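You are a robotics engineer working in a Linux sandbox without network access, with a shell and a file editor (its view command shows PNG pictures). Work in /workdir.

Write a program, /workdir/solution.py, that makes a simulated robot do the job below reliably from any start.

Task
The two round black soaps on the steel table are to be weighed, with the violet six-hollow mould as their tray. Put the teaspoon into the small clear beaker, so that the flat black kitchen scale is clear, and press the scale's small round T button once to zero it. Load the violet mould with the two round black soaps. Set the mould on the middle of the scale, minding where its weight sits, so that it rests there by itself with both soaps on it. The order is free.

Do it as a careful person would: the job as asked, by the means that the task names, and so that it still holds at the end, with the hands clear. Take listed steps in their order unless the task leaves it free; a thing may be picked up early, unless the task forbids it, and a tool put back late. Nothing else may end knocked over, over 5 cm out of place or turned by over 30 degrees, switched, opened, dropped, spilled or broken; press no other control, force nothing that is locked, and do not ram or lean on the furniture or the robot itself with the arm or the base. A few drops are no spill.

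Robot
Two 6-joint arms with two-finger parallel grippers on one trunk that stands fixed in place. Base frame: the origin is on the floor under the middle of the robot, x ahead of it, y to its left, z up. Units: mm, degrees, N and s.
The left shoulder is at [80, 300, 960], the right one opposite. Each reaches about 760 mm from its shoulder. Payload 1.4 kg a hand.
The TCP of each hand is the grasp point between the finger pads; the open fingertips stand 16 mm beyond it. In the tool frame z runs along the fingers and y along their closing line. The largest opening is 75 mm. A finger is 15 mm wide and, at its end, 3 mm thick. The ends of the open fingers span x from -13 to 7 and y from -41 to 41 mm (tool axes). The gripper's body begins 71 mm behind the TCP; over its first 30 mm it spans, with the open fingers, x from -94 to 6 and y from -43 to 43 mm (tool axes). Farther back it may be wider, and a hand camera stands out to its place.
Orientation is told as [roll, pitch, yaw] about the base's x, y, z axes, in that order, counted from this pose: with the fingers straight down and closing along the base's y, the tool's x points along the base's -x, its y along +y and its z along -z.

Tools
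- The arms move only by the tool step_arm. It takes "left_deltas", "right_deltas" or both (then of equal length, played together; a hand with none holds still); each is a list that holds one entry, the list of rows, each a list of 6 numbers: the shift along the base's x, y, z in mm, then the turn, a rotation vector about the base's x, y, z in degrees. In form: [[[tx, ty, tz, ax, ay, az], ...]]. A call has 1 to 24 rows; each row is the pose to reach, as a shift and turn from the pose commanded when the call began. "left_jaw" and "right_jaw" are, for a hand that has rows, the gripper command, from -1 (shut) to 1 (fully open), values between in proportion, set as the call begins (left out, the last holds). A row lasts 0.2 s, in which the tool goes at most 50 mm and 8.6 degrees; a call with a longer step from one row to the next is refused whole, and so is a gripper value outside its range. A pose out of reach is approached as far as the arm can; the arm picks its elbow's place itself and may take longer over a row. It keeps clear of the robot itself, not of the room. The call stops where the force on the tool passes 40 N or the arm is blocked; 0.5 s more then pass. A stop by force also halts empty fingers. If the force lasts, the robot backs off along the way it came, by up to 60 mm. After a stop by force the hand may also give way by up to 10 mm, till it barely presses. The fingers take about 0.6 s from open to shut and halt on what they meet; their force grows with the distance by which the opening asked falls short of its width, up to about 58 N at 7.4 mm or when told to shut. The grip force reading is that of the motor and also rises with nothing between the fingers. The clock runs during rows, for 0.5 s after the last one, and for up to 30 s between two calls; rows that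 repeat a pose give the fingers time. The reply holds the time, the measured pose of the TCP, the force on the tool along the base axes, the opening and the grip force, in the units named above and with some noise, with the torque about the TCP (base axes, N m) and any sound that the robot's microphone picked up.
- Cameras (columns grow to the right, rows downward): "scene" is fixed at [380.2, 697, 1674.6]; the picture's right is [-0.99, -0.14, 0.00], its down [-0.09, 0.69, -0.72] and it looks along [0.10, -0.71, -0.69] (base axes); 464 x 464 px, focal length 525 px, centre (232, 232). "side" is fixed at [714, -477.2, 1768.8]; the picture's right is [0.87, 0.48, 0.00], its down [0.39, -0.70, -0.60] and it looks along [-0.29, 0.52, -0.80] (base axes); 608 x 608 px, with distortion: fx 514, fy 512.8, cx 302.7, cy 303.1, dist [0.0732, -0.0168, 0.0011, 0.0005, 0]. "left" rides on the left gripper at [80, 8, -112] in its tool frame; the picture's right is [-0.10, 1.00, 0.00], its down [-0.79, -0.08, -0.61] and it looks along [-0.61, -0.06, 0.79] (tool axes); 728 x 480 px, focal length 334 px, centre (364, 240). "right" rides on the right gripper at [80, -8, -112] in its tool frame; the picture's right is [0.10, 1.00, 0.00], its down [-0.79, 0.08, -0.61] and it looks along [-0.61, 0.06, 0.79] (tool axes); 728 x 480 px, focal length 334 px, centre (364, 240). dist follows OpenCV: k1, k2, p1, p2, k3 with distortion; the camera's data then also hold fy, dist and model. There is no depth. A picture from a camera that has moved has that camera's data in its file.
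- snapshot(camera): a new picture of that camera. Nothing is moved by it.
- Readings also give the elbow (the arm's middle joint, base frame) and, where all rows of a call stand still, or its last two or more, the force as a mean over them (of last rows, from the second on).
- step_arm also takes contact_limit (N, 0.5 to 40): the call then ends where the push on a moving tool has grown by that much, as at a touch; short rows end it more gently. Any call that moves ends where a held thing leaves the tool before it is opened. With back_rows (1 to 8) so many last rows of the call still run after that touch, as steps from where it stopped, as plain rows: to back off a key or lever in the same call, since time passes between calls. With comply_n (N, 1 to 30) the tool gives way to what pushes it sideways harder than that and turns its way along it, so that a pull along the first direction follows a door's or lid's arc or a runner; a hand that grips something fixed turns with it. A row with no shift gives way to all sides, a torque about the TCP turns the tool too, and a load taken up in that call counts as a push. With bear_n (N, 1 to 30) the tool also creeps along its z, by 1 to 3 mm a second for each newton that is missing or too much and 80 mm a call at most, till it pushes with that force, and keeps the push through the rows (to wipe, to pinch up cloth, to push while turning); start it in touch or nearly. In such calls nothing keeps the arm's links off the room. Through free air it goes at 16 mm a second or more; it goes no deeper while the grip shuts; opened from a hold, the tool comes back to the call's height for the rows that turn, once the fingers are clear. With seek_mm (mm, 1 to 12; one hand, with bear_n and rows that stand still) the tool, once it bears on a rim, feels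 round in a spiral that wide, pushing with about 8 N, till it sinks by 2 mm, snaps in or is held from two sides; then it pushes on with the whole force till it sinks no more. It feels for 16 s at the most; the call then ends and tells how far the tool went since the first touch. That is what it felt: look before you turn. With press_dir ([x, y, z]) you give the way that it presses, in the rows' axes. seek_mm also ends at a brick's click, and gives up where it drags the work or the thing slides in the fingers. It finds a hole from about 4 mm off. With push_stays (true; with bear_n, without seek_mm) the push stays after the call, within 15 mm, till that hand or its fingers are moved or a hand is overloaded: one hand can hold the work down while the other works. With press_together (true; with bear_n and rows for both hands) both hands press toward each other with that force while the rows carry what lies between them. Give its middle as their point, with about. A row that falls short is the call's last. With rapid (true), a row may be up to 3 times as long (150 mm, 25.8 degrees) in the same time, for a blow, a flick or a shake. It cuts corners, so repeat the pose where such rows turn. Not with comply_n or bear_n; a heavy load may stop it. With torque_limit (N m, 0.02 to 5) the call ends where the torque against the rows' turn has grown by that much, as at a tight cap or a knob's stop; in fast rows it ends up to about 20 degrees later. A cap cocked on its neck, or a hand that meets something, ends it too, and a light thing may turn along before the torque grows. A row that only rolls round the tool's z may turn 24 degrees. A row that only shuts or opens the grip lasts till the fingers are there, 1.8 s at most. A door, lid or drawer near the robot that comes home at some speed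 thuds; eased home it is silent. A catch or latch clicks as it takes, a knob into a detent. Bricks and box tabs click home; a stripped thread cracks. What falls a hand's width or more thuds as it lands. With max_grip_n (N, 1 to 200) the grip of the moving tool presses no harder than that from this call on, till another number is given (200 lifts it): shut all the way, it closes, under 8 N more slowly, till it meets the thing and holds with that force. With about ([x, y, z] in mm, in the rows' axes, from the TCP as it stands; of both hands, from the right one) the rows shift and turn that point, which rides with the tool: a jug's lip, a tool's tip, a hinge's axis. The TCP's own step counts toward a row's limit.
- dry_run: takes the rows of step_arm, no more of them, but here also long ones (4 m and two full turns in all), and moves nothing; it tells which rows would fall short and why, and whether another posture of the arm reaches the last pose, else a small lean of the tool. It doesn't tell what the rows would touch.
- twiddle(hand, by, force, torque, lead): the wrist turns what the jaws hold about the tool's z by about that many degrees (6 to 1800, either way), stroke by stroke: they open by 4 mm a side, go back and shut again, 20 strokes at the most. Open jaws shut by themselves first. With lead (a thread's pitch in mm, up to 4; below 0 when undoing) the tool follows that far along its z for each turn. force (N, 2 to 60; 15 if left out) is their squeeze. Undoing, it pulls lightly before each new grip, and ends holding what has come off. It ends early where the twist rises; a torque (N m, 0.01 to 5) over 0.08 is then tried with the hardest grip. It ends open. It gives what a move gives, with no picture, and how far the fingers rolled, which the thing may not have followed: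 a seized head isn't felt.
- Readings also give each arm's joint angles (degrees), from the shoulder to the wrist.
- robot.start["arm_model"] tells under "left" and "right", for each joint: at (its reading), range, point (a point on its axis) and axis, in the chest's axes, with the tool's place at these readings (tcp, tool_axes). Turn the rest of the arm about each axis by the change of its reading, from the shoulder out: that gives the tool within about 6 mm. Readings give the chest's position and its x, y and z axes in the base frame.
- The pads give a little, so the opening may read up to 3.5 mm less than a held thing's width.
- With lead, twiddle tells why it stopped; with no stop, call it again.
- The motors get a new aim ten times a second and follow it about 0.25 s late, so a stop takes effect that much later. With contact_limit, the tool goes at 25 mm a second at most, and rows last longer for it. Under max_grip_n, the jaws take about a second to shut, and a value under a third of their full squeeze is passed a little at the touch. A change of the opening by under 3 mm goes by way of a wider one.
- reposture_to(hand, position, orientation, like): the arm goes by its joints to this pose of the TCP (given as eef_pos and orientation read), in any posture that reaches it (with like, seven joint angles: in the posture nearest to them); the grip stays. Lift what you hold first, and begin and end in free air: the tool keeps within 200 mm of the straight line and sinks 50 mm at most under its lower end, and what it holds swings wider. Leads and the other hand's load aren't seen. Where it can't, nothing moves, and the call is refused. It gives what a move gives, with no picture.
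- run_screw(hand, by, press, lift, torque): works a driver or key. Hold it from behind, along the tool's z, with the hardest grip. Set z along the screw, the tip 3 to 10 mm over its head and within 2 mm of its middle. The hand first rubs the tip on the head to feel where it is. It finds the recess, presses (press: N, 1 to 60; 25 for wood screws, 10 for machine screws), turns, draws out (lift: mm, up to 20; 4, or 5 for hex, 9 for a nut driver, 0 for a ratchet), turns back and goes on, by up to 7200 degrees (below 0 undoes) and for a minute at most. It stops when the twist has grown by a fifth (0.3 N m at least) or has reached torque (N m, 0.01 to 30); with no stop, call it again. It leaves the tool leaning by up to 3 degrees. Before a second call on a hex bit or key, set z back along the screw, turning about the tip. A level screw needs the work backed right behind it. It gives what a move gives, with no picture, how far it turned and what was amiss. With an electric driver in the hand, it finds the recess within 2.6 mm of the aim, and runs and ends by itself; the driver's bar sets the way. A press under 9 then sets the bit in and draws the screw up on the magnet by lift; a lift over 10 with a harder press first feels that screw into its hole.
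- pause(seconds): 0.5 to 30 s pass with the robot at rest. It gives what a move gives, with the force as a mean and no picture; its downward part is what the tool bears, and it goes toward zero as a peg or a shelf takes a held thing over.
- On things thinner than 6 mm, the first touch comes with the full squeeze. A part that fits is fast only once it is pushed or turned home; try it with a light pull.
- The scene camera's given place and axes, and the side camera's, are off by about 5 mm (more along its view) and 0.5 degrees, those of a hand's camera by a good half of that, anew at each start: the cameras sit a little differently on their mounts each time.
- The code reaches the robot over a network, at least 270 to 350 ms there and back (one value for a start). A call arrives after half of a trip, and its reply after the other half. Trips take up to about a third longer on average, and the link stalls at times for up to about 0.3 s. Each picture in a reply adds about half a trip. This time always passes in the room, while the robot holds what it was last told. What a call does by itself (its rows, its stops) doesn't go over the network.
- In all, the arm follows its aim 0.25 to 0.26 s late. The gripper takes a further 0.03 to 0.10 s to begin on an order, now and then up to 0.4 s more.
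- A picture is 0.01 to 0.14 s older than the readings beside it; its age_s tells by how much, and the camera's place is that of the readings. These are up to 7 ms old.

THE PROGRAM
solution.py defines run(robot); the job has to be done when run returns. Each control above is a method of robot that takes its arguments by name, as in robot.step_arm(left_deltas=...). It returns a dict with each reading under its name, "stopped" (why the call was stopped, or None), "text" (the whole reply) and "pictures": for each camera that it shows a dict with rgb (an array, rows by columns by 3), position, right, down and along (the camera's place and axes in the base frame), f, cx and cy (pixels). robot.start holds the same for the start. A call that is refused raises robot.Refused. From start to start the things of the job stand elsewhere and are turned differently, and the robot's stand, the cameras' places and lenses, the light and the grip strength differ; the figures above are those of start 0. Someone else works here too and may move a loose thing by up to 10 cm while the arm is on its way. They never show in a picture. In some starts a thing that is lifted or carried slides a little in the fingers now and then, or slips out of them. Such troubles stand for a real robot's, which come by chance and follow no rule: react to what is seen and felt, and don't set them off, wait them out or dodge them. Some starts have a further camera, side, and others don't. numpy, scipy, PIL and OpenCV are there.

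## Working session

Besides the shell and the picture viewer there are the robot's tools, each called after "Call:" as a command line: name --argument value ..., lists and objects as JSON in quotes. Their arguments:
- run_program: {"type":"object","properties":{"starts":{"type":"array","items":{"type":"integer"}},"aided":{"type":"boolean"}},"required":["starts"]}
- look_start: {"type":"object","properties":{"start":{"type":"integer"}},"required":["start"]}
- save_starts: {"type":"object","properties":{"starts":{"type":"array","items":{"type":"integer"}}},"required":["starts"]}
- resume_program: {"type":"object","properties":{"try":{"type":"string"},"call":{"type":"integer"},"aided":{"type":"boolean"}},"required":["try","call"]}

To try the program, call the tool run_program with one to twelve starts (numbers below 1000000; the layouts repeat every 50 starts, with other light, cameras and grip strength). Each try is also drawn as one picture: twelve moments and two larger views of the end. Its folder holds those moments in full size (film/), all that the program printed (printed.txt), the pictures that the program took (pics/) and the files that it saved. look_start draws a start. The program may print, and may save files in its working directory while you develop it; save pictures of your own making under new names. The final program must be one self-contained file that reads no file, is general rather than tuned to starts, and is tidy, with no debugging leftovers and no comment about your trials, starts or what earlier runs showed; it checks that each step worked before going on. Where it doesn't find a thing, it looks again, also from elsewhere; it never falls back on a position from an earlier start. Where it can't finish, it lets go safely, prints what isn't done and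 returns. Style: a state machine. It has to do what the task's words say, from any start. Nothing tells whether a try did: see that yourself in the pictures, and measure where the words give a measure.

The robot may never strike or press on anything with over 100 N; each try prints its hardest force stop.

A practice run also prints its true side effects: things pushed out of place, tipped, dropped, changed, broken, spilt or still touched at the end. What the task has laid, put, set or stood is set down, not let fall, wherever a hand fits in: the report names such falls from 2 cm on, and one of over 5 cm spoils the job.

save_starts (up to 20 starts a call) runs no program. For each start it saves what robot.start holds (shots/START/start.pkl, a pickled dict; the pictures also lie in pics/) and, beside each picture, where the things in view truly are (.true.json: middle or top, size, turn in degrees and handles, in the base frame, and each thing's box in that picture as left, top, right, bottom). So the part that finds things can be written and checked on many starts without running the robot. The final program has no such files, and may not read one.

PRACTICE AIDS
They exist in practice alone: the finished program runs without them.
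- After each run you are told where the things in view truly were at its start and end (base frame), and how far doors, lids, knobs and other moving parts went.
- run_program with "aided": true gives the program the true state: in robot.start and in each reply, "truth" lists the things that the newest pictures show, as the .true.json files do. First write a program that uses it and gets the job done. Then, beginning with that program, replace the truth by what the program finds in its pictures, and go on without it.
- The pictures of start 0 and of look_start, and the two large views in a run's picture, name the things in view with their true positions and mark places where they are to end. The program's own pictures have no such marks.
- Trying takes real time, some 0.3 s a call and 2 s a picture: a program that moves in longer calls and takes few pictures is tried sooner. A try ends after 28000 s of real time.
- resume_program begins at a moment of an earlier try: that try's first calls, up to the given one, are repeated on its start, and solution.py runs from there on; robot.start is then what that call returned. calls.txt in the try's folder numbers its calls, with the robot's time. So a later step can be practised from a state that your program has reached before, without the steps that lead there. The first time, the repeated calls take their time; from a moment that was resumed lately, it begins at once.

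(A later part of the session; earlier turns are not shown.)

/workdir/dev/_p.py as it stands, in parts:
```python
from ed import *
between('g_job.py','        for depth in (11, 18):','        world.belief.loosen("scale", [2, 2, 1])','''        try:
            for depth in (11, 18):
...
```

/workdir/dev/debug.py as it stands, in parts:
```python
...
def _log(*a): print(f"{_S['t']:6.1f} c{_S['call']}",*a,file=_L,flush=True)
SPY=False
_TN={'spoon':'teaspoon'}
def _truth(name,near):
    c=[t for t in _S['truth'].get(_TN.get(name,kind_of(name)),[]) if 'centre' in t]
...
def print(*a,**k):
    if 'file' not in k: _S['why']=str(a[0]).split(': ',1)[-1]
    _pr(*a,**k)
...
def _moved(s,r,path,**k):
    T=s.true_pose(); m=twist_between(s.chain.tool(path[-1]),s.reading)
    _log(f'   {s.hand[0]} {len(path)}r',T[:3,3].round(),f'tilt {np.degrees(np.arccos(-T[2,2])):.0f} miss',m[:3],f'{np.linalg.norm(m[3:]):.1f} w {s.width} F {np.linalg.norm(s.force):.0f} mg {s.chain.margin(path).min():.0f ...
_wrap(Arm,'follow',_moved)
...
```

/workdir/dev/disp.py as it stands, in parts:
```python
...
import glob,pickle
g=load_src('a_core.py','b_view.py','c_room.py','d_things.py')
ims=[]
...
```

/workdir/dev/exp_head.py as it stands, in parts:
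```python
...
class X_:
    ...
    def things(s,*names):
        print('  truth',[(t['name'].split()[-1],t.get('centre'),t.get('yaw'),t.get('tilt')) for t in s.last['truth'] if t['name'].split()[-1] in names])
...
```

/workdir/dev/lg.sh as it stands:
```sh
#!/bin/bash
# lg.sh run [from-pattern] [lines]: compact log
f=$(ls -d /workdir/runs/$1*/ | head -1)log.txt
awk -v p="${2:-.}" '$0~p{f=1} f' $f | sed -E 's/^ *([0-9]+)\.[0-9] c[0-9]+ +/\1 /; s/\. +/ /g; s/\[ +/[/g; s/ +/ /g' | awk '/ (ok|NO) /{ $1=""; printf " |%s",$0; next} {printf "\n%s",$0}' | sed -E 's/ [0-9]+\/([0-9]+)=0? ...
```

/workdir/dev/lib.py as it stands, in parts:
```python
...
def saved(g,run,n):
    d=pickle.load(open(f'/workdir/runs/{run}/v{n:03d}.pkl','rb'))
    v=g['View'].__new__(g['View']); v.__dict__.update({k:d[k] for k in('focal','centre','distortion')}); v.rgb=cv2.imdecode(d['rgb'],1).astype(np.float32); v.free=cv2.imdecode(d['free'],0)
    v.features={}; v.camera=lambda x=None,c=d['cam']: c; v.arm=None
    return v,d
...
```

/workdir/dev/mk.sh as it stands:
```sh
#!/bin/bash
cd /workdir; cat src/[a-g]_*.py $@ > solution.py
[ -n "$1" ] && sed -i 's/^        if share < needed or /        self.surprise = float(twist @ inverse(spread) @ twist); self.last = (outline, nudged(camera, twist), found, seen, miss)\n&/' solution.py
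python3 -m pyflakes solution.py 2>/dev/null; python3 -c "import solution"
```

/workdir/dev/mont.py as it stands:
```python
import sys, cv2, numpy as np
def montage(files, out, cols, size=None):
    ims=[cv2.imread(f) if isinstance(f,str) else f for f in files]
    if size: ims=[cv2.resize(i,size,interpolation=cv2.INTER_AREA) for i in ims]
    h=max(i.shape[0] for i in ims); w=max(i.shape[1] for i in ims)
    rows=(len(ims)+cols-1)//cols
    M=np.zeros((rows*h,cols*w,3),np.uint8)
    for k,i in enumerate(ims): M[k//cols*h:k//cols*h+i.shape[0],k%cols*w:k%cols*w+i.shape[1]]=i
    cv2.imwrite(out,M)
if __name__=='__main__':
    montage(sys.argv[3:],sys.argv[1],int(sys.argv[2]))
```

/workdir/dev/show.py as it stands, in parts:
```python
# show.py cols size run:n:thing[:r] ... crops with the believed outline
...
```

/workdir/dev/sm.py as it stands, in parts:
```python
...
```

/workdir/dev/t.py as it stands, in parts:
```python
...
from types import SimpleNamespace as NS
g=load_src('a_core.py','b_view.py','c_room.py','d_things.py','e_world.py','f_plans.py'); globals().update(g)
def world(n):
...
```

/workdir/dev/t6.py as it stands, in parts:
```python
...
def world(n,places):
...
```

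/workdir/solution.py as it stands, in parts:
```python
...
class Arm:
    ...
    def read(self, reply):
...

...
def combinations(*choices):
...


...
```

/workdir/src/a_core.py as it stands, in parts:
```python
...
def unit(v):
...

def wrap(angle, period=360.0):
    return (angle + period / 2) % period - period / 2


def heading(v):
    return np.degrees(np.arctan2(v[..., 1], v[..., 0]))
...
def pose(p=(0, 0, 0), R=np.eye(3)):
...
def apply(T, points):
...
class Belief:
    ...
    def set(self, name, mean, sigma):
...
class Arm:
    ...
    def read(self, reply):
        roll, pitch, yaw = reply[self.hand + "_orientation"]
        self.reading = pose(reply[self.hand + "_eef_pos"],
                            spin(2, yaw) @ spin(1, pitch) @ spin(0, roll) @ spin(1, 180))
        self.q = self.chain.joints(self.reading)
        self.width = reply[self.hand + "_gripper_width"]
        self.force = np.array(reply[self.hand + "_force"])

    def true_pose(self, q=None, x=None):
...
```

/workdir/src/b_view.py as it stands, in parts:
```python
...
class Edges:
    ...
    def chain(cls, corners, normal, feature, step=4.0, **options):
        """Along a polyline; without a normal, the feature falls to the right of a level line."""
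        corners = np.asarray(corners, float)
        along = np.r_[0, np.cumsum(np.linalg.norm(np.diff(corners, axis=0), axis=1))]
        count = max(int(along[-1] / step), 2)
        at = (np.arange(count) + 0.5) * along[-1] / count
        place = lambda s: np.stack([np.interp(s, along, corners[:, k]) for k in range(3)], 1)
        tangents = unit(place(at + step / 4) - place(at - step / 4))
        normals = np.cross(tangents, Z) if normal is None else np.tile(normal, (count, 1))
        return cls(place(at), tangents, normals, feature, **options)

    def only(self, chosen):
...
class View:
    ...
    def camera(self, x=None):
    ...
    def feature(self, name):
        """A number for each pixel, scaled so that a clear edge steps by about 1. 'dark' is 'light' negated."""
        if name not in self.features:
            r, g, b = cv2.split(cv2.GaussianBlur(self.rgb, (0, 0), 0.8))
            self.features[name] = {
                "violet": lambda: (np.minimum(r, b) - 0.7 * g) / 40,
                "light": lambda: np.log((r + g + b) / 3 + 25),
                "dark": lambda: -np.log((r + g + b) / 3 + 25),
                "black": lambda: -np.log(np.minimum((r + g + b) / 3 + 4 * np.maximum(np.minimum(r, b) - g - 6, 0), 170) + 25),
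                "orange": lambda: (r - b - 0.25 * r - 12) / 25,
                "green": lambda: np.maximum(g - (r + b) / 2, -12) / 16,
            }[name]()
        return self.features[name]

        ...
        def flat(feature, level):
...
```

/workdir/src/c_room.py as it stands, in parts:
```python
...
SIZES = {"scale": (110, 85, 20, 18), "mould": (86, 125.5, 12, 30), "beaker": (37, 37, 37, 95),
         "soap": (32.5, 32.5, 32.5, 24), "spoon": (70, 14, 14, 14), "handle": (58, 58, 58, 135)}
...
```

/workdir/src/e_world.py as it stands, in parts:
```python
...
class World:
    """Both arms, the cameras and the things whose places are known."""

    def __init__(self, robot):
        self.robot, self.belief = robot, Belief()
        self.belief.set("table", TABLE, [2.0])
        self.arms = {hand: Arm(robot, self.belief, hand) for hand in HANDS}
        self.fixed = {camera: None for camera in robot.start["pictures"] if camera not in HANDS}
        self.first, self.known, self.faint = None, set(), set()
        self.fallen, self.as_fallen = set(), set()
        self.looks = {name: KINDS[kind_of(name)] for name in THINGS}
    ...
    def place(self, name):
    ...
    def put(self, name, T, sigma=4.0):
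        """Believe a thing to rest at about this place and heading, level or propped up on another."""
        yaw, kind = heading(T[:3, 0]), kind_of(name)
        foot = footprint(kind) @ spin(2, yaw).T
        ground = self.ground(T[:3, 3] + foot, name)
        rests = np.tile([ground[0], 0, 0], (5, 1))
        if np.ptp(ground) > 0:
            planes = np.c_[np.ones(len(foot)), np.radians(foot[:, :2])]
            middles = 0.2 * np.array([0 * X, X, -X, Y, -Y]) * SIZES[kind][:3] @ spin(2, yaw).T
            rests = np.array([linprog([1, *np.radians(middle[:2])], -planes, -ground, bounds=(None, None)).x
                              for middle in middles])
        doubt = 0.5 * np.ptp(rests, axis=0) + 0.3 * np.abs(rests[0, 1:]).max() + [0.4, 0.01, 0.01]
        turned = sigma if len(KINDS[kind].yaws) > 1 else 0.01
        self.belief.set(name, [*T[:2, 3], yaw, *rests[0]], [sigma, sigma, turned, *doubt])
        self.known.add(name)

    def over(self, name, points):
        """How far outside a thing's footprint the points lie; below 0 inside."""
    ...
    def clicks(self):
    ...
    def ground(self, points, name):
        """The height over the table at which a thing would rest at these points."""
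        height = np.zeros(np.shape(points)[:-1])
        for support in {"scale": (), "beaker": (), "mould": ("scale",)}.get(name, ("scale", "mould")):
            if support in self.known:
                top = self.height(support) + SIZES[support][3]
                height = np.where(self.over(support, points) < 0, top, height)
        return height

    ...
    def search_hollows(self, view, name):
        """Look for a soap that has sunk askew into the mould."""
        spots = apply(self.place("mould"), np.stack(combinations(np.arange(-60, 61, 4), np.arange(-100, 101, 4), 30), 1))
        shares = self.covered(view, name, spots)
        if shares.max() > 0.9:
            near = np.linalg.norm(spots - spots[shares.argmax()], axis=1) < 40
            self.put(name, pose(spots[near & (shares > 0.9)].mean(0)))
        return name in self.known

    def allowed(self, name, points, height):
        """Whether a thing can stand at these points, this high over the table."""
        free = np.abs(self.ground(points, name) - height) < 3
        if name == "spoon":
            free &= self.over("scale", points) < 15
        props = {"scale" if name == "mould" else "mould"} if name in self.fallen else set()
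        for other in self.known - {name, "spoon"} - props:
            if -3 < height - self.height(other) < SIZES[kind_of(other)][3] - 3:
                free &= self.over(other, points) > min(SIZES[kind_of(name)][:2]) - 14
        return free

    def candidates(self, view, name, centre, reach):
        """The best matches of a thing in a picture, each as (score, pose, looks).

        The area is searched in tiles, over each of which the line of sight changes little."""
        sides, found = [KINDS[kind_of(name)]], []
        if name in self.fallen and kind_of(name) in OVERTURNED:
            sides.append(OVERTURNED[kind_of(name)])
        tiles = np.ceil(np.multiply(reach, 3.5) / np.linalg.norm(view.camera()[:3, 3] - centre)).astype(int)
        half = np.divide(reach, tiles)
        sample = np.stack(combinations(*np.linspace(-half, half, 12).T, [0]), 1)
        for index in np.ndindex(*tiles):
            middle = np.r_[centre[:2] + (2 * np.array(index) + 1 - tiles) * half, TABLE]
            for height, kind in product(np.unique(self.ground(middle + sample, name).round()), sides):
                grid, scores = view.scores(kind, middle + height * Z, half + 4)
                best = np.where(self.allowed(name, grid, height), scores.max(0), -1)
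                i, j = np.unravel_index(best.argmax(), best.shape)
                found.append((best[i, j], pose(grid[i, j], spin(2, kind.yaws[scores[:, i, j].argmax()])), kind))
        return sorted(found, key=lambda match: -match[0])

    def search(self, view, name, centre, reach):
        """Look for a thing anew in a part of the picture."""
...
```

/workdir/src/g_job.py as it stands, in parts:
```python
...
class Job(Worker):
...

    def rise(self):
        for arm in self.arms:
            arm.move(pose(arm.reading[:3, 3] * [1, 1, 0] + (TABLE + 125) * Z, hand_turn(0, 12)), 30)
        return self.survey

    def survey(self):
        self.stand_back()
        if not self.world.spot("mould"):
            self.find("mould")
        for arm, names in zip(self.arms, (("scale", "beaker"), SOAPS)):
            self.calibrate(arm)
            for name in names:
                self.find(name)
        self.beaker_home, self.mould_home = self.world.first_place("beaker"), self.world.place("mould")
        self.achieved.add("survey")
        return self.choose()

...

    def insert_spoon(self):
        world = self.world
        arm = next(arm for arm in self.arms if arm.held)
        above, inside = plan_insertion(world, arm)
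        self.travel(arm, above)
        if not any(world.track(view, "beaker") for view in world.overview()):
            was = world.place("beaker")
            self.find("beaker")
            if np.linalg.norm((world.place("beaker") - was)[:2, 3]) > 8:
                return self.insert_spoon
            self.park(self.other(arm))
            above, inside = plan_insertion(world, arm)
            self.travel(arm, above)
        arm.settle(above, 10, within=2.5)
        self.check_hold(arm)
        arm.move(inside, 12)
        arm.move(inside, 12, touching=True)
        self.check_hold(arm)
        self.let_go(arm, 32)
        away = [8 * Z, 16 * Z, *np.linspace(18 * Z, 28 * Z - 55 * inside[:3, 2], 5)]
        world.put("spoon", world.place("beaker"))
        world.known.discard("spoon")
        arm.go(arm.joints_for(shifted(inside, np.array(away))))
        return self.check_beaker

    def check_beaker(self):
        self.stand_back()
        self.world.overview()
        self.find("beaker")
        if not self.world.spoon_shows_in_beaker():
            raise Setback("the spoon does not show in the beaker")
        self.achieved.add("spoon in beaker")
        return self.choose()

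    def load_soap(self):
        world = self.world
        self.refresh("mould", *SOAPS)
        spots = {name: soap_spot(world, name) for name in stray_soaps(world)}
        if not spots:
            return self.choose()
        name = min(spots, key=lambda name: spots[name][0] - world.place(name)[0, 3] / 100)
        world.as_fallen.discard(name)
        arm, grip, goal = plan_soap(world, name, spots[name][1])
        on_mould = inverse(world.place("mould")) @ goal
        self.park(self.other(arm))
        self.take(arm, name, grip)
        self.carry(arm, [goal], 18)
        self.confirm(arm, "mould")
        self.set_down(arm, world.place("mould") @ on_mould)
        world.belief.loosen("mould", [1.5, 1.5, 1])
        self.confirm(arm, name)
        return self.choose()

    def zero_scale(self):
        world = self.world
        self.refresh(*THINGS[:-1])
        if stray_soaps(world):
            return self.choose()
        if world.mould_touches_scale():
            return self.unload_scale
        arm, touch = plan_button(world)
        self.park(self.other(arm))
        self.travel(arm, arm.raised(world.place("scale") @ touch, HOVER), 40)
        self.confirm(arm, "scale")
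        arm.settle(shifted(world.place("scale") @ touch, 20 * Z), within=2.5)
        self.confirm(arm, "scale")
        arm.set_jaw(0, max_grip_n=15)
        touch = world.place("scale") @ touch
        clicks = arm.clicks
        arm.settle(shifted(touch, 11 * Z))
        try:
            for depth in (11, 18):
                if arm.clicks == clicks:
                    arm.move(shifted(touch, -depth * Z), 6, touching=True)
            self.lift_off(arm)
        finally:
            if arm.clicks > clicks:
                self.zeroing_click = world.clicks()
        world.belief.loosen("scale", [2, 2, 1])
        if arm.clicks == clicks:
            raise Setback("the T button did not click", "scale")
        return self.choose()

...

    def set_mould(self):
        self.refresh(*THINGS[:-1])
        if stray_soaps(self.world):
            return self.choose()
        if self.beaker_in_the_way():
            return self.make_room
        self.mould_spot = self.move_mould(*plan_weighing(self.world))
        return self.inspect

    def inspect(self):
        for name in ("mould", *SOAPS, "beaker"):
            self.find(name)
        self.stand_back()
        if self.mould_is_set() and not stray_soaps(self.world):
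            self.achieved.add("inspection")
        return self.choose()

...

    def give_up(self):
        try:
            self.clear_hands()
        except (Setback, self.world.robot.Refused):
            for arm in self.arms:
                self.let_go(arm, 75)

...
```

```bash
cd /workdir; python3 dev/sm.py 036 900; dev/lg.sh 036_start143 "DROP mould" 400 | awk '/DROP mould/{n++} n>=2' | head -40 | cut -c1-330
```

```text
141 491.2 s: P[-20,180,-20,20] <the spoon is not where it was> P[-20,180,-20,10] l2.3 r62.7 DROP soap 15 24 <the right arm was stopped: the held thing lef> r62.2 r62.8 l0.0 click r19.4 DROP mould 15 17 FAKECLICK <the right arm was stopped: the held thing lef> l18.5 DROP mould 11 13 <the left arm was stopped: the held thing left> r18.8 l0.2 click r19.0
142 601.5 s: P[-20,180,-20,10] l6.7 stopped in row 11 (left hand): the held thing left <the left arm was stopped: stopped in row 11 (> P[-5,0,40,10]skew30relay l1.8 P[-20,180,-20,20] l2.1 r62.7 DROP soap 23 24 <the right arm was stopped: the held thing lef> r62.6 r63.2 l0.0 click l18.2 DROP mould 6 18 FAKECLICK <the left arm was stopped: the held thing left> r18.4 l0.0 click l18.6 DROP mould 3 14 FAKECLICK <the left arm was stopped: the held thing left> r18.7 "right hand out of reach, approached as far as the l0.0 click l18.5
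143 1121.4 s: P[-40,0,47,0] l7.0 r62.7 DROP soap 20 24 <the right arm was stopped: the held thing lef> r63.2 r62.7 l0.1 click r19.4 DROP mould 7 18 FAKECLICK <the right arm was stopped: the held thing lef> r18.6 l0.0 click r19.1 DROP mould 2 18 <the right arm was stopped: the held thing lef> <the soap 2 is not to be seen> <the soap 2 is not to be seen> <the soap 2 is not to be seen> <the soap 2 is not to be seen> <the soap 2 is not to be seen> <the soap 2 is not to be seen> <the soap 2 is not to be seen> <the soap 2 is not to be seen> <the soap 2 is not to be seen> <the soap 2 is not to be seen> <the soap 2 is not to be seen>
144 405.8 s: P[-5,0,2,20]skew15relay l2.4 P[-20,180,-20,10] l1.9 r62.7 DROP soap 19 24 <the right arm was stopped: the held thing lef> r63.1 r63.2 l0.1 click l20.0 DROP mould 12 18 <the left arm was stopped: the held thing left> l20.5
145 581.3 s: P[-30,0,40,20] l2.2 r62.5 DROP soap 21 24 <the right arm was stopped: the held thing lef> r63.3 r62.5 l0.0 click r18.9 DROP mould 7 17 FAKECLICK <the right arm was stopped: the held thing lef> r18.8 l0.2 click r19.1 DROP mould 4 17 FAKECLICK <the right arm was stopped: the held thing lef> <no hand can bring soap 1 to the mould> r19.3 l0.0 click r19.0
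146 345.4 s: P[-40,0,32,0] l7.7 r62.9 DROP soap 18 24 <the right arm was stopped: the held thing lef> r62.8 r62.9 r0.0 click r19.2 DROP mould 17 18 <the right arm was stopped: the held thing lef> l19.0
147 415.5 s: P[-40,0,32,0] l7.1 r63.8 DROP soap 15 24 <the right arm was stopped: the held thing lef> r63.3 r63.1 l0.2 click l19.7 DROP mould 9 18 <the left arm was stopped: the held thing left> l19.6
149 574.6 s: <the beaker is not where it was> P[-5,0,47,10]skew30relay l2.5 P[-20,180,-20,20] l2.3 r62.4 DROP soap 15 24 <the right arm was stopped: the held thing lef> r62.6 r62.3 l0.0 click r18.4 DROP mould 16 18 FAKECLICK <the right arm was stopped: the held thing lef> r18.5 DROP mould 2 17 <the right arm was stopped: the held thing lef> r18.6 l0.0 click r18.7
409 !! DROP mould 2 18
409 r 17r [604 -98 987.] tilt 58 miss [4.6 -150 19.8] 7.9 w 49.4 F 3 mg 8 [13.6 22.9 -37.1 19.2 5.3 4.2] [0 0 0 0 0 0.]
409 ===== recover the right arm was stopped: the held thing left the tool
411 r jaw 56 -> 56.3
415 r 12r [292 -339 1076.] tilt 14 miss [4 1.4 11 ] 2.1 w 75.0 F 4 mg 4 [-0.3 0 2.6 -0.7 -0.1 -1.3] [-0.2 -0.5 0.4 -0.3 -0.3 -0.3]
415 pic 78 scene
415 pic 79 side | ok mould n311 .86 s2 [3.7 0.3] -0 | ok scale n109 .86 s0 [4.4 -1.3] -0 | ok beaker n105 .61 s0 [5.8 -2.2] | ok mould n311 .87 s1 [3.8 0.1] -0 | ok scale n95 .92 s1 [4.4 -1.7] -0 | ok beaker n105 .90 s0 [5.7 -2.2]
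415 -- find mould
419 r 11r [538 -99 1051.] tilt 35 miss [-1.6 1.8 1.9] 0.3 w 75.0 F 7 mg 5 
419 pic 80 right | ok mould n290 .79 s3 [3.4 0.5] -0 | ok scale n105 .90 s3 [4.6 -1.6] -0 | NO beaker n105 .22 s0 [5.7 -2.2]
419 -- find scale
419 -- find soap 1
422 r 4r [482 -195 1072.] tilt 30 miss [-0.1 2 -0.3] 0.6 w 75.0 F 9 mg 9 
422 pic 81 right | ok mould n270 .83 s3 [3.2 0.1] -0 | ok scale n113 .89 s2 [4.8 -1.7] -1 | NO beaker n87 .15 s0 [5.8 -2.2]
422 cand soap 1 [(0.51, [635.0, -104.0, 941.0]), (0.51, [635.0, -104.0, 941.0]), (0.47, [533.0, -24.0, 900.0])]
422 -- find soap 2
424 r 2r [487 -133 1074.] tilt 30 miss [-3.1 1.3 1.1] 0.3 w 75.0 F 1 mg 10 
424 pic 82 right | ok mould n260 .84 s1 [3 0.3] -0 | ok scale n97 .89 s1 [4.8 -1.7] -1 | ok soap 1 n54 .13 s0 [-1.8 -28.4] | NO beaker n105 .16 s0 [5.8 -2.2]
424 cand soap 2 [(0.22, [531.0, -21.0, 900.0]), (0.21, [611.0, -125.0, 941.0]), (0.15, [519.0, 27.0, 918.0])]
427 r 3r [500 -155 1072.] tilt 30 miss [-1.1 0.7 -0.6] 0.4 w 75.0 F 7 mg 8 
427 pic 83 right | ok mould n265 .86 s4 [3.1 0.1] -0 | ok scale n94 .93 s1 [4.9 -1.7] -1 | ok soap 1 n54 .11 s0 [-1.8 -28.4] | NO beaker n58 .16 s0 [5.8 -2.2]
427 cand soap 2 [(0.27, [531.0, -23.0, 900.0]), (0.25, [609.0, -125.0, 941.0]), (0.18, [525.0, 73.0, 918.0])]
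430 r 8r [288 -338 1065.] tilt 12 miss [-0.3 2.1 0.6] 0.5 w 75.0 F 6 mg 4 
430 pic 84 scene
430 pic 85 side
430 cand soap 2 [(0.3, [808.0, 378.0, 900.0]), (0.29, [664.0, -110.0, 941.0]), (0.29, [522.0, -430.0, 900.0])]
430 cand soap 2 [(0.25, [630.0, 84.0, 918.0]), (0.23, [482.0, 490.0, 900.0]), (0.2, [652.0, 12.0, 941.0])]
435 l 7r [541 351 1083.] tilt 45 miss [1 1.3 -1.3] 0.3 w 74.9 F 7 mg 8 
435 pic 86 left | NO mould n13 1.00 s0 [3 0.2] -0 | ok scale n29 1.00 s3 [4.8 -1.7] -1 | ok beaker n84 .73 s1 [5.6 -2.2]
435 cand soap 2 [(0.46, [959.0, 551.0, 900.0]), (0.21, [963.0, 265.0, 900.0]), (0.15, [725.0, 463.0, 900.0])]
438 l 8r [529 120 1054.] tilt 35 miss [-2.1 -1.4 0.9] 0.7 w 74.9 F 7 mg 7 
438 pic 87 left | ok mould n256 .83 s0 [3 0.2] 0 | ok scale n99 .91 s4 [4.8 -1.4] -0 | ok soap 1 n31 .35 s1 [-1.8 -28.4]
438 cand soap 2 [(0.3, [666.0, 153.0, 918.0]), (0.27, [618.0, -7.0, 941.0]), (0.23, [529.0, 66.0, 918.0])]
443 l 10r [415 371 1058.] tilt 21 miss [4.4 3.7 -0.5] 0.9 w 74.9 F 10 mg 5 
443 pic 88 left | ok mould n59 1.00 s1 [3 0.3] -0 | ok scale n67 1.00 s2 [4.7 -1.5] -0 | ok beaker n93 .59 s2 [5.7 -2.1]
443 cand soap 2 [(0.2, [426.0, 289.0, 900.0]), (0.19, [425.0, 289.0, 900.0]), (0.14, [635.0, 215.0, 900.0])]
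445 l 3r [513 364 1069.] tilt 30 miss [-3.3 1.3 -1.6] 0.4 w 74.9 F 7 mg 8 
445 pic 89 left | ok mould n30 1.00 s1 [3 0.1] -0 | ok scale n28 1.00 s2 [4.7 -1.6] -0 | ok beaker n105 .76 s0 [5.6 -2.2]
445 cand soap 2 [(0.15, [645.0, 213.0, 900.0]), (0.14, [643.0, 213.0, 900.0]), (0.12, [707.0, 427.0, 900.0])]
448 l 5r [415 230 1059.] tilt 21 miss [4.1 -3.5 0.6] 1.1 w 74.9 F 5 mg 10 
```

```bash
cd /workdir/dev; python3 show.py 3 400 036.143:81:soap_1:130 036.143:82:soap_1:130 036.143:79:mould:160
```

```text
(no output)
```

View /workdir/dev/m.png

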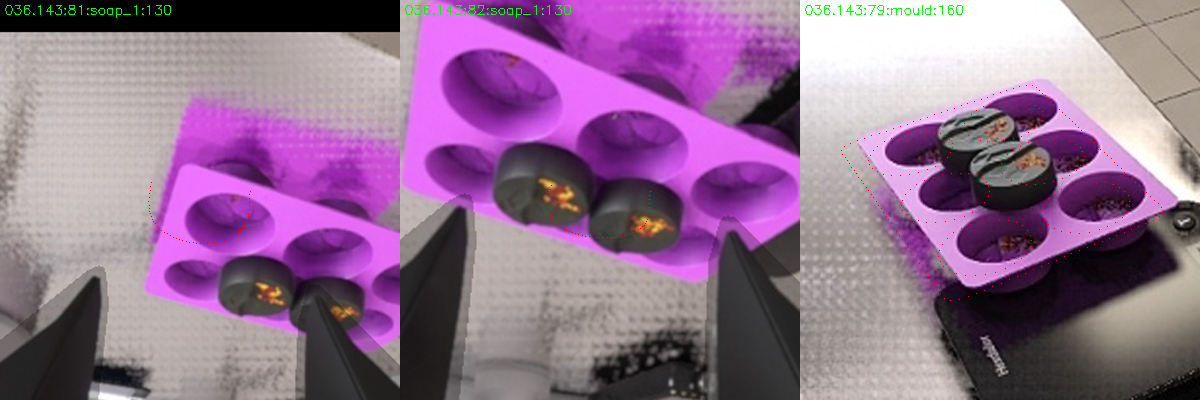

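```bash
cd /workdir/dev; cat lib.py | head -40; ./p <<'E'
sub('e_world.py','''                top = self.height(support) + SIZES[support][3]
                height = np.where(self.over(support, points) < 0, top, height)
''','''                frame = self.place(support)
                top = self.height(support) + SIZES[support][3] - (points - frame[:3, 3])[..., :2] @ frame[:2, 2]
                height = np.where(self.over(support, points) < 0, top, height)
''',
'''        free = np.abs(self.ground(points, name) - height) < 3
''','''        free = np.abs(self.ground(points, name) - height) < 3.5
''',
'''product(np.unique(self.ground(middle + sample, name).round()), sides)''','''product(6 * np.unique((self.ground(middle + sample, name) / 6).round()), sides)''',
'''        if np.ptp(ground) > 0:''','''        if np.ptp(ground) > 1:''',
'''        if shares.max() > 0.9:
            near = np.linalg.norm(spots - spots[shares.argmax()], axis=1) < 40
            self.put(name, pose(spots[near & (shares > 0.9)].mean(0)))
''','''        if shares.max() > 0.9:
            middle, spots = spots[shares.argmax()], spots[shares > 0.9]
            for _ in range(3):
                middle = spots[np.linalg.norm(spots - middle, axis=1) < 20].mean(0)
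            self.put(name, pose(middle))
''')
E
cat > t8.py <<'E'
from t6 import *
def setT(w,k,T):
    w.put(k,T,.3); i=w.belief.part[k]; n=T[:3,2]
    w.belief.x[i[3:]]=T[2,3]-900,-np.degrees(n[0]),-np.degrees(n[1])
for n in (81,82,83,87):
    v,d=saved(g,'036_start143',n)
    w=world(23,{k:d['places'][k] for k in ('scale','beaker')}); setT(w,'mould',d['places']['mould']); w.fallen|=set(G.SOAPS)
    cam=v.camera(); v.belief=w.belief; w.belief.set(v.name+'x',0,[1,1,1,.2,.2,.2]); v.name+='x'; v.errors=[v.name]; v.given=cam; v.__dict__.pop('camera',None)
    print(n,[(round(float(s),2),T[:3,3].round().tolist()) for s,T,_ in w.candidates(v,'soap 1',np.array([600,-100,900.]),(170,170))[:3]])
    for s in G.SOAPS: print('  hollows',w.search_hollows(v,s) and w.place(s)[:3,3].round())
    w.known-=set(G.SOAPS)
    for s in G.SOAPS: print('  search',w.search(v,s,np.array([600,-100,900.]),(170,170)) and w.place(s)[:3,3].round())
print([t['centre'] for t in d['truth']['soap']])
E
python3 t8.py
```

```text
import sys,pickle,json,glob,os,numpy as np,cv2
np.set_printoptions(precision=1,suppress=True,linewidth=170)
def load_src(*names):
    g={}
    exec(compile(''.join(open('/workdir/src/'+n).read() for n in names),'src','exec'),g); return g
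def start(n): return pickle.load(open(f'/workdir/shots/{n}/start.pkl','rb'))
def truth(n):
    d={}
    for f in sorted(glob.glob(f'/workdir/shots/{n}/pics/*.true.json')):
        for t in json.load(open(f))['things']:
            L=d.setdefault(t['name'].split()[-1],[])
            if not any(u.get('centre')==t.get('centre') for u in L): L.append(t)
    return d
ALL=[n for n in range(50) if n!=16]
def dataset(g,pattern='/workdir/runs/012_start*/data.pkl'):
    """yields (n, tag, view, true camera, truth) with cameras calibrated on the true mould"""
    from types import SimpleNamespace as NS
    G=NS(**g); HOL=[(x,y) for x in(-40.5,40.5) for y in(-79,0,79)]
    M=[G.Edges.chain(G.rounded_box([0,0,30],86,125.5,12),None,'violet',5)]+[G.Edges.chain(G.ring([x,y,30],33)[::-1],None,'violet',5) for x,y in HOL]
    for f in sorted(glob.glob(pattern)):
        n=int(f.split('start')[1].split('/')[0]); st,D=pickle.load(open(f,'rb')); T=truth(n%50)
        b=G.Belief(); arms={h:G.Arm(NS(start=st),b,h) for h in G.HANDS}; b.set('table',900,[.01]); b.set('mould',[*T['mould'][0]['centre'][:2],0,0],[.01]*4)
        for h in G.HANDS: G.View(h,st['pictures'][h],b,arms[h]).fit_fingers()
        for cam,tag,r,rd in D:
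            for h in G.HANDS: arms[h].read(rd[h])
            if cam in arms: b.fade(cam+' play',.3,G.Arm.PLAY)
            v=G.View(cam,r['pictures'][cam],b,arms.get(cam))
            if cam in arms: v.hide_fingers()
            v.fit_thing('mould',M,coarse=(tag=='first'),reach=None if cam in arms else 12,needed=.45)
            for t in r['truth']:
                k=t['name'].split()[-1]
                if k in('teaspoon','beaker'): T[k]=[t]
            yield n,cam+' '+tag,v,v.camera(),dict(T)
def crop(v,c,centre,r,size=190,lines=()):
    p=v.project(np.array([centre],float),c)[0]; k=size/2/(r*v.focal[0]/max((centre-c[:3,3])@c[:3,2],30))
    M=np.array([[k,0,size/2-p[0]*k],[0,k,size/2-p[1]*k]]); im=cv2.warpAffine(v.rgb[...,::-1].astype(np.uint8),M,(size,size),flags=cv2.INTER_CUBIC)
    for L in lines:
        for q in v.project(L,c)@M[:,:2].T+M[:,2]:
            if (0<=q).all() and (q<size).all(): im[int(q[1]),int(q[0])]=(0,0,255)
    return im
builtTraceback (most recent call last):
  File "/workdir/dev/t8.py", line 8, in <module>
    cam=v.camera(); v.belief=w.belief; w.belief.set(v.name+'x',0,[1,1,1,.2,.2,.2]); v.name+='x'; v.errors=[v.name]; v.given=cam; v.__dict__.pop('camera',None)
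                                                    ^^^^^^
AttributeError: 'View' object has no attribute 'name'
```

```bash
cd /workdir/dev; sed -n 40,60p lib.py; sed -i "s/^    cam=v.camera(); v.belief=w.belief.*/    cam=v.camera(); v.belief=w.belief; v.name='cx'; w.belief.set('cx',0,[1,1,1,.2,.2,.2]); v.errors=['cx']; v.given=cam; v.arm=None; v.__dict__.pop('camera',None)/" t8.py; python3 t8.py
```

```text
    return im
def cached(g,tags=None):
    for n,tag,d,c,T in pickle.load(open('/tmp/views.pkl','rb')):
        if tags and tag not in tags: continue
        v=g['View'].__new__(g['View']); v.__dict__.update(d); v.rgb=v.rgb.astype(np.float32); v.features={}; v.camera=lambda x=None,c=c: c; v.arm=None
        yield n,tag,v,c,T
def saved(g,run,n):
    d=pickle.load(open(f'/workdir/runs/{run}/v{n:03d}.pkl','rb'))
    v=g['View'].__new__(g['View']); v.__dict__.update({k:d[k] for k in('focal','centre','distortion')}); v.rgb=cv2.imdecode(d['rgb'],1).astype(np.float32); v.free=cv2.imdecode(d['free'],0)
    v.features={}; v.camera=lambda x=None,c=d['cam']: c; v.arm=None
    return v,d
def world_of(g,d,views=()):
    w=g['World'].__new__(g['World']); w.belief=g['Belief'](); w.belief.set('table',900,[.01]); w.arms={}; w.known=set(); w.fallen=set(); w.faint=set()
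    for n in g['THINGS']:
        if n in d['places'] and (n in d['known']): w.put(n,d['places'][n],.3)
    for v in views: v.belief=w.belief; v.errors=[]
    return w
81 [(0.56, [645.0, -101.0, 936.0]), (0.56, [645.0, -101.0, 936.0]), (0.49, [643.0, -101.0, 936.0])]
  hollows [636. -59. 940.]
  hollows [ 643. -105.  936.]
  search [643. -99. 936.]
  search [628. -40. 942.]
82 [(0.72, [639.0, -37.0, 942.0]), (0.72, [639.0, -37.0, 942.0]), (0.65, [643.0, -99.0, 936.0])]
  hollows [639. -46. 942.]
  hollows [641. -97. 937.]
  search [641. -38. 942.]
  search [643. -99. 936.]
83 [(0.7, [641.0, -39.0, 942.0]), (0.7, [641.0, -39.0, 942.0]), (0.54, [531.0, -25.0, 900.0])]
  hollows [ 645. -101.  936.]
  hollows [640. -46. 941.]
  search [643. -39. 941.]
  search [644. -99. 936.]
87 [(0.54, [529.0, 67.0, 918.0]), (0.39, [649.0, -99.0, 936.0]), (0.39, [649.0, -99.0, 936.0])]
  hollows [640. -80. 938.]
  hollows [635. -23. 944.]
  search [640. -80. 938.]
  search [635. -23. 944.]
[[645.0, -99.0, 949.0], [640.0, -35.0, 956.0]]
```

```bash
cd /workdir; dev/lg.sh 036_start145 "DROP mould" 400 | awk '/DROP mould/{n++} n>=2' | head -42 | grep -v -E "^[0-9]+ [lr] [0-9]+r" | cut -c1-330; echo; dev/lg.sh 036_start142 "DROP mould" 400 | awk '/DROP mould/{n++} n>=2' | grep -A16 "take right" | head -30 | cut -c1-200
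```

```text
431 !! DROP mould 4 17
431 !! FAKECLICK
431 ===== recover the right arm was stopped: the held thing left the tool
433 r jaw 56 -> 56.2
438 pic 83 scene
438 pic 84 side | ok mould n311 .82 s2 [-2 5.7] 0 | ok scale n101 .75 s1 [-0.3 1.7] -1 | ok beaker n105 .64 s0 [1.2 3.3] | ok mould n311 .87 s3 [-1.4 4.1] 0 | ok scale n91 .93 s1 [-0.5 1.3] -1 | ok beaker n105 .89 s0 [1.2 3.3]
438 -- find mould
443 pic 85 right | ok mould n301 .70 s3 [-1.8 3.8] 0 | ok scale n101 .99 s2 [-0.2 1.6] -1 | NO beaker n105 .35 s0 [1.2 3.3]
443 -- find scale
443 -- find soap 1
445 pic 86 right | ok mould n269 .82 s5 [-1.9 3.2] 0 | ok scale n101 .97 s1 [-0.1 1.5] -1 | NO beaker n86 .33 s0 [1.2 3.3]
445 cand soap 1 [(0.47, [733.0, -35.0, 900.0]), (0.47, [733.0, -35.0, 900.0]), (0.44, [645.0, -77.0, 943.0])]
445 -- find soap 2
448 pic 87 right | ok mould n249 .83 s5 [-2.1 3.5] 0 | ok scale n95 1.00 s1 [-0.2 1.6] -1 | ok soap 1 n54 .28 s1 [-6.8 -10.9] | NO beaker n105 .32 s0 [1.2 3.3]
448 cand soap 2 [(0.58, [646.0, -80.0, 943.0]), (0.47, [728.0, -38.0, 900.0]), (0.19, [540.0, -8.0, 900.0])] | ok soap 2 n50 .68 s0 [-11.2 0.7]
448 ===== load_soap 
448 pic 88 scene
448 pic 89 side | ok mould n268 .95 s1 [-2 3.5] 0 | ok scale n100 .78 s0 [-0.1 1.6] -1 | ok soap 1 n52 .58 s7 [-6.8 -10.9] | ok soap 2 n53 .00 s0 [-11.1 0.8] | ok beaker n105 .66 s0 [1.2 3.2] | ok mould n269 .95 s1 [-1.9 3.4] 0 | ok scale n90 .93 s2 [-0.2 1.3]
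448 ===== recover no hand can bring soap 1 to the mould
452 pic 90 scene
452 pic 91 side | ok mould n269 .91 s1 [-1.9 3.5] 0 | ok scale n100 .73 s1 [-0.1 1.4] -1 | ok soap 1 n52 .63 s7 [-3.9 -1.8] | ok soap 2 n53 .00 s0 [-11.4 -0.2] | ok beaker n105 .64 s0 [1 2.2] | ok mould n268 .96 s0 [-2.1 2.4] 0 | ok scale n90 .93 s1 [-0.4 0.2]
452 ===== zero_scale 
452 pic 92 scene
452 pic 93 side | ok mould n266 .92 s1 [-2.1 2.5] 0 | ok scale n101 .73 s1 [-0.4 0.3] -1 | ok soap 1 n53 .68 s1 [-4.2 -0.6] | ok soap 2 n53 .00 s1 [-11.3 -0.3] | ok beaker n105 .64 s0 [1.1 2 ] | ok mould n266 .96 s0 [-2.1 2.3] 0 | ok scale n90 .93 s1 [-0.4 0 ]
452 ===== unload_scale 
452 ===== move_mould 
452 -- take right mould
458 pic 94 right | ok mould n194 .65 s3 [-2.2 2.3] 0 | ok soap 1 n48 .48 s0 [-4.2 -0.3] | ok soap 2 n48 .60 s0 [-11.4 -0.4]
464 pic 95 right | ok mould n178 .57 s10 [-2.2 2.2] 0 | ok soap 1 n26 .04 s0 [-4.2 -0.3] | NO soap 2 n35 .09 s0 [-11.3 -0.4]

491 -- take right mould
496 r 5r [493 -146 979.] tilt 50 miss [0.2 0.4 -0.5] 0.1 w 55.8 F 6 mg 17 
496 pic 91 right | ok mould n211 .75 s2 [-3.5 -1.8] 0 | NO scale n26 .69 s1 [-0.9 -2.4] -0 | ok soap 1 n42 .43 s0 [-2.1 -2.5] | ok soap 2 n50 .84 s0 [-6.6 -6.2] | NO beaker n34 .59 s0 [-2.6 -1.4]
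498 r 2r [493 -146 956.] tilt 51 miss [0.3 0.1 -0.1] 0.2 w 55.8 F 2 mg 25 
498 pic 92 right | ok mould n193 .80 s3 [-3.5 -1.8] 0 | NO scale n19 .00 s0 [-0.9 -2.5] -0 | ok soap 1 n29 .52 s0 [-2.1 -2.5] | ok soap 2 n40 .70 s0 [-6.5 -6.2] | NO beaker n28 .39 s0 [-2.6 -1.4]
500 r 1r [493 -147 955.] tilt 50 miss [0.4 0.1 -0.9] 0.2 w 55.8 F 2 mg 25 
502 r 4r [492 -145 928.] tilt 50 miss [-0.8 0.5 -0.7] 0.2 w 55.8 F 3 mg 24 
503 r 1r [493 -147 929.] tilt 50 miss [0.1 -1.1 -0.3] 0.2 w 55.8 F 1 mg 24 T
505 r jaw 0 -> 18.7
505 -- carry right
507 r 4r [494 -147 955.] tilt 51 miss [0.2 0.2 -1 ] 0.5 w 18.7 F 4 mg 24 
509 r 1r [489 -149 958.] tilt 50 miss [0.8 2.3 1.6] 0.6 w 18.7 F 4 mg 25 
510 r 3r [471 -172 958.] tilt 50 miss [2 1.2 1.8] 0.2 w 17.9 F 4 mg 23 
510 pic 93 scene
510 pic 94 side | ok scale n142 1.00 s1 [-0.9 -2.5] -0 | NO beaker n105 .41 s0 [-2.6 -1.4] | NO scale n16 .06 s0 [-0.9 -2.5] -0 | ok beaker n105 .69 s0 [-2.6 -1.3]
510 -- set_down right
513 r 1r [468 -174 956.] tilt 49 miss [-1 -0.2 -2 ] 0.6 w 17.9 F 5 mg 23 
```

```bash
cd /workdir; grep -B6 -A6 "out of reach" runs/036_start142/log.txt | grep -v -E "ok |NO " | cut -c1-220; grep -A14 "take left mould" runs/036_start142/log.txt | tail -3 | cut -c1-150; for s in 141 144 146 147 149; do echo $s; awk '/carry/{c=1;b=""} c{b=b"\n"$0} /set_down/{c=0;last=b} END{print last}' runs/036_start$s/log.txt | grep -E " [lr] [0-9]+r" | cut -c14-110; done
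```

```text
 510.9 c301  -- set_down right
 513.4 c302    r 1r [ 468. -174.  956.] tilt 49 miss [-1.  -0.2 -2. ] 0.6 w 17.9 F 5 mg 23 
 516.0 c303    r 8r [ 471. -173.  934.] tilt 51 miss [2.2 0.9 9.1] 1.6 w 17.9 F 2 mg 21 T [ 0.1  1.   0.2  0.3  0.1 -0.3] [-0.1  0.6  0.4 -0.   0.3 -0. ]
 517.7 c304    r 3r [ 470. -172.  930.] tilt 51 miss [0.7 1.4 6.4] 1.6 w 17.9 F 4 mg 21 T
 520.0 c305    !! None ["right hand out of reach, approached as far as the arm can: row 1 (row 1: the arm can't take that pose from this posture; short by 0.0 mm and 4.0 degrees)"]
 520.0 c305    r jaw 56 -> 56.1
 521.9 c306    r 4r [ 464. -175.  975.] tilt 52 miss [-4.9 -3.4 -4.2] 2.3 w 56.1 F 2 mg 22 
 521.9 c306  -- find mould
 524.2 c307    r 6r [ 451. -159. 1067.] tilt 21 miss [ 0.9 -1.   6.6] 2.0 w 75.0 F 5 mg 7 
 524.2 c308   pic 95 right
 557.0 c330       NO scale 9/51=0.18 s0 err [-0.3 -3.2] 0
 557.0 c330       ok soap 1 31/44=0.70 s0 err [-3.7 -5.8]
 557.0 c330       NO soap 2 7/30=0.23 s0 err [-5.  -6.2]
141
  r 6r [ 429. -139.  969.] tilt 51 miss [1.6 0.  0.9] 0.7 w 19.0 F 6 mg 20 
  r 8r [495. -93. 969.] tilt 50 miss [-1.9  0.   0.9] 0.1 w 19.0 F 6 mg 24 
  r 17r [486.  87. 970.] tilt 50 miss [0.5 1.5 2.3] 0.5 w 19.0 F 8 mg 15 
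144
  l 4r [580. 128. 969.] tilt 51 miss [ 2.8 -1.6 -2. ] 0.6 w 20.5 F 6 mg 22 
  l 2r [574. 140. 969.] tilt 50 miss [-0.7 -0.4 -2.7] 0.5 w 20.5 F 7 mg 22 
  l 4r [576. 182. 973.] tilt 50 miss [-0.1 -0.7  1.1] 0.1 w 20.5 F 6 mg 23 
146
  l 4r [581.  79. 970.] tilt 51 miss [ 1.3 -0.3 -1.5] 0.7 w 19.0 F 7 mg 16 
  l 1r [578.  78. 971.] tilt 50 miss [-0.3 -1.1  0.1] 0.3 w 19.0 F 5 mg 16 
  l 1r [580.  80. 973.] tilt 50 miss [-0.5 -1.2  1.3] 0.3 w 19.0 F 11 mg 16 
147
  l 4r [533.  43. 972.] tilt 52 miss [ 1.8 -0.4 -1.3] 0.5 w 19.6 F 6 mg 19 
  l 6r [530.  98. 974.] tilt 51 miss [ 0.6 -0.5  1. ] 0.5 w 19.6 F 7 mg 20 
  l 4r [529. 135. 974.] tilt 50 miss [-0.7  0.8  0.9] 0.3 w 19.6 F 5 mg 25 
149
  r 6r [ 476. -221.  969.] tilt 51 miss [ 0.3  0.5 -0.4] 0.7 w 18.7 F 4 mg 21 
  r 8r [ 547. -176.  974.] tilt 50 miss [-0.2  0.7  4.8] 0.6 w 18.7 F 5 mg 24 
  r 17r [547.   2. 972.] tilt 50 miss [-0.2  0.5  3.3] 0.4 w 17.2 F 9 mg 18 
```

```bash
cd /workdir; dev/mk.sh; awk 'length>120{print FILENAME": "FNR": "$0}' src/*.py; python3 - <<'E'
import ast,re,collections
s=open('/workdir/solution.py').read(); t=ast.parse(s)
names=collections.Counter(re.findall(r'[A-Za-z_]\w*',s))
for n in ast.walk(t):
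    if isinstance(n,(ast.FunctionDef,ast.ClassDef)) and names[n.name]<2: print('unused def',n.name)
    if isinstance(n,ast.Assign):
        for x in ast.walk(n):
            if isinstance(x,ast.Name) and isinstance(x.ctx,ast.Store) and names[x.id]<2: print('unused',x.id)
            if isinstance(x,ast.Attribute) and isinstance(x.ctx,ast.Store):
                loads=[y for y in ast.walk(t) if isinstance(y,ast.Attribute) and y.attr==x.attr and isinstance(y.ctx,ast.Load)]
                if not loads: print('unused attr',x.attr)
    if isinstance(n,ast.FunctionDef):
        body={y.id for y in ast.walk(n) if isinstance(y,ast.Name) and isinstance(y.ctx,ast.Load)}
        for a in n.args.args:
            if a.arg not in body and a.arg not in('self','cls'): print('unused arg',n.name,a.arg)
        for y in ast.walk(n):
            if isinstance(y,ast.Name) and isinstance(y.ctx,ast.Store) and y.id not in body and y.id!='_': print('unused local',n.name,y.id)
E
grep -n "#" solution.py | grep -v -e "------" | cut -c1-140; wc solution.py
```

```text
src/b_view.py: 130:                 "black": lambda: -np.log(np.minimum((r + g + b) / 3 + 4 * np.maximum(np.minimum(r, b) - g - 6, 0), 170) + 25),
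src/b_view.py: 238:             total *= 0.5 + 0.5 * np.clip(cv2.dilate(np.multiply(*flat(feature, height)), disc), 0, 1)[pad:-pad, pad:-pad]
src/e_world.py: 127:         spots = apply(self.place("mould"), np.stack(combinations(np.arange(-60, 61, 4), np.arange(-100, 101, 4), 30), 1))
src/f_plans.py: 22:     along, flip, pitch, lean = combinations([-5, -20, -30, -40], [0, 180], np.linspace(-20, 55, 11), [-20, -10, 0, 10, 20])
unused def wrap
unused arg mould_outline eye
unused arg beaker_outline eye
unused local scores score
unused local scores score
unused local scores score
unused local spot_spoon score
unused local spot_spoon score
unused attr force
643:#         half length, half width, corner radius, height
753:# Each outline is in the thing's frame and depends on where the eye is in that frame.
763:#                         along, half width, height
1083:# A grip is the hand's pose in the frame of the thing that it takes.
 1809 10526 88256 solution.py
```

```bash
cd /workdir/dev; ./p <<'E'
sub('a_core.py','''def wrap(angle, period=360.0):
    return (angle + period / 2) % period - period / 2


''','',
'''        self.force = np.array(reply[self.hand + "_force"])
''','')
sub('b_view.py','''            self.features[name] = {
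                "violet": lambda: (np.minimum(r, b) - 0.7 * g) / 40,
                "light": lambda: np.log((r + g + b) / 3 + 25),
                "dark": lambda: -np.log((r + g + b) / 3 + 25),
                "black": lambda: -np.log(np.minimum((r + g + b) / 3 + 4 * np.maximum(np.minimum(r, b) - g - 6, 0), 170) + 25),
''','''            grey, violet = (r + g + b) / 3, np.minimum(r, b)
            self.features[name] = {
                "violet": lambda: (violet - 0.7 * g) / 40,
                "light": lambda: np.log(grey + 25),
                "dark": lambda: -np.log(grey + 25),
                "black": lambda: -np.log(np.minimum(grey + 4 * np.maximum(violet - g - 6, 0), 170) + 25),
''',
'''            total *= 0.5 + 0.5 * np.clip(cv2.dilate(np.multiply(*flat(feature, height)), disc), 0, 1)[pad:-pad, pad:-pad]
''','''            marked = np.clip(cv2.dilate(np.multiply(*flat(feature, height)), disc), 0, 1)
            total *= 0.5 + 0.5 * marked[pad:-pad, pad:-pad]
''',
'''        place = lambda s: np.stack([np.interp(s, along, corners[:, k]) for k in range(3)], 1)
        tangents = unit(place(at + step / 4) - place(at - step / 4))
        normals = np.cross(tangents, Z) if normal is None else np.tile(normal, (count, 1))
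        return cls(place(at), tangents, normals, feature, **options)
''','''        before, points, after = (np.stack([np.interp(at + by, along, column) for column in corners.T], 1)
                                 for by in (-step / 4, 0, step / 4))
        tangents = unit(after - before)
        normals = np.cross(tangents, Z) if normal is None else np.tile(normal, (count, 1))
        return cls(points, tangents, normals, feature, **options)
''')
sub('e_world.py','''        spots = apply(self.place("mould"), np.stack(combinations(np.arange(-60, 61, 4), np.arange(-100, 101, 4), 30), 1))
''','''        grid = np.stack(combinations(np.arange(-60, 61, 4), np.arange(-100, 101, 4), 30), 1)
        spots = apply(self.place("mould"), grid)
''',
'''    """Both arms, the cameras and the things whose places are known."""
''','''    """Both arms, the cameras and the things.

    Sets of things: known (its place is), faint (it shows only as a change in the overview),
    fallen (it may lie any way up) and as_fallen (no hand has laid it where it is)."""
''')
sub('f_plans.py','''    along, flip, pitch, lean = combinations([-5, -20, -30, -40], [0, 180], np.linspace(-20, 55, 11), [-20, -10, 0, 10, 20])
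''','''    along, flip, pitch, lean = combinations([-5, -20, -30, -40], [0, 180], np.linspace(-20, 55, 11), range(-20, 21, 10))
''')
sub('g_job.py','''    def rise(self):
''','''    def rise(self):
        """The hands start below the table's top: bring them up in front of it."""
''','''    def survey(self):
''','''    def survey(self):
        """Find the things, and how far off each hand's readings are."""
''','''    def insert_spoon(self):
''','''    def insert_spoon(self):
        """Stand the held spoon in the beaker, bowl down."""
''','''    def check_beaker(self):
''','''    def check_beaker(self):
        """See that the spoon is in the beaker."""
''','''    def load_soap(self):
''','''    def load_soap(self):
        """Lay one soap on the mould, so that the weight of both sits at its middle."""
''','''    def zero_scale(self):
''','''    def zero_scale(self):
        """Press the T button of the clear scale till it clicks."""
''','''    def set_mould(self):
''','''    def set_mould(self):
        """Set the loaded mould on the middle of the pan."""
''','''    def inspect(self):
''','''    def inspect(self):
        """See that everything rests where it should, and draw the hands back."""
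''','''    def give_up(self):
''','''    def give_up(self):
        """Let go safely; no state follows."""
''')
s=open('debug.py').read()
s=s.replace("SPY=False\n","SPY=False\ndef wrap(a,p=360.): return (a+p/2)%p-p/2\n").replace("F {np.linalg.norm(s.force):.0f}","F {np.linalg.norm(s.reply[s.hand+\"_force\"]):.0f}")
open('debug.py','w').write(s)
E
cd ..; python3 --version; dev/mk.sh; awk 'length>120' solution.py; grep -n -i -E "truth|open\(|pickle|debug|trial|start [0-9]" solution.py
```

```text
built
Python 3.13.15
```

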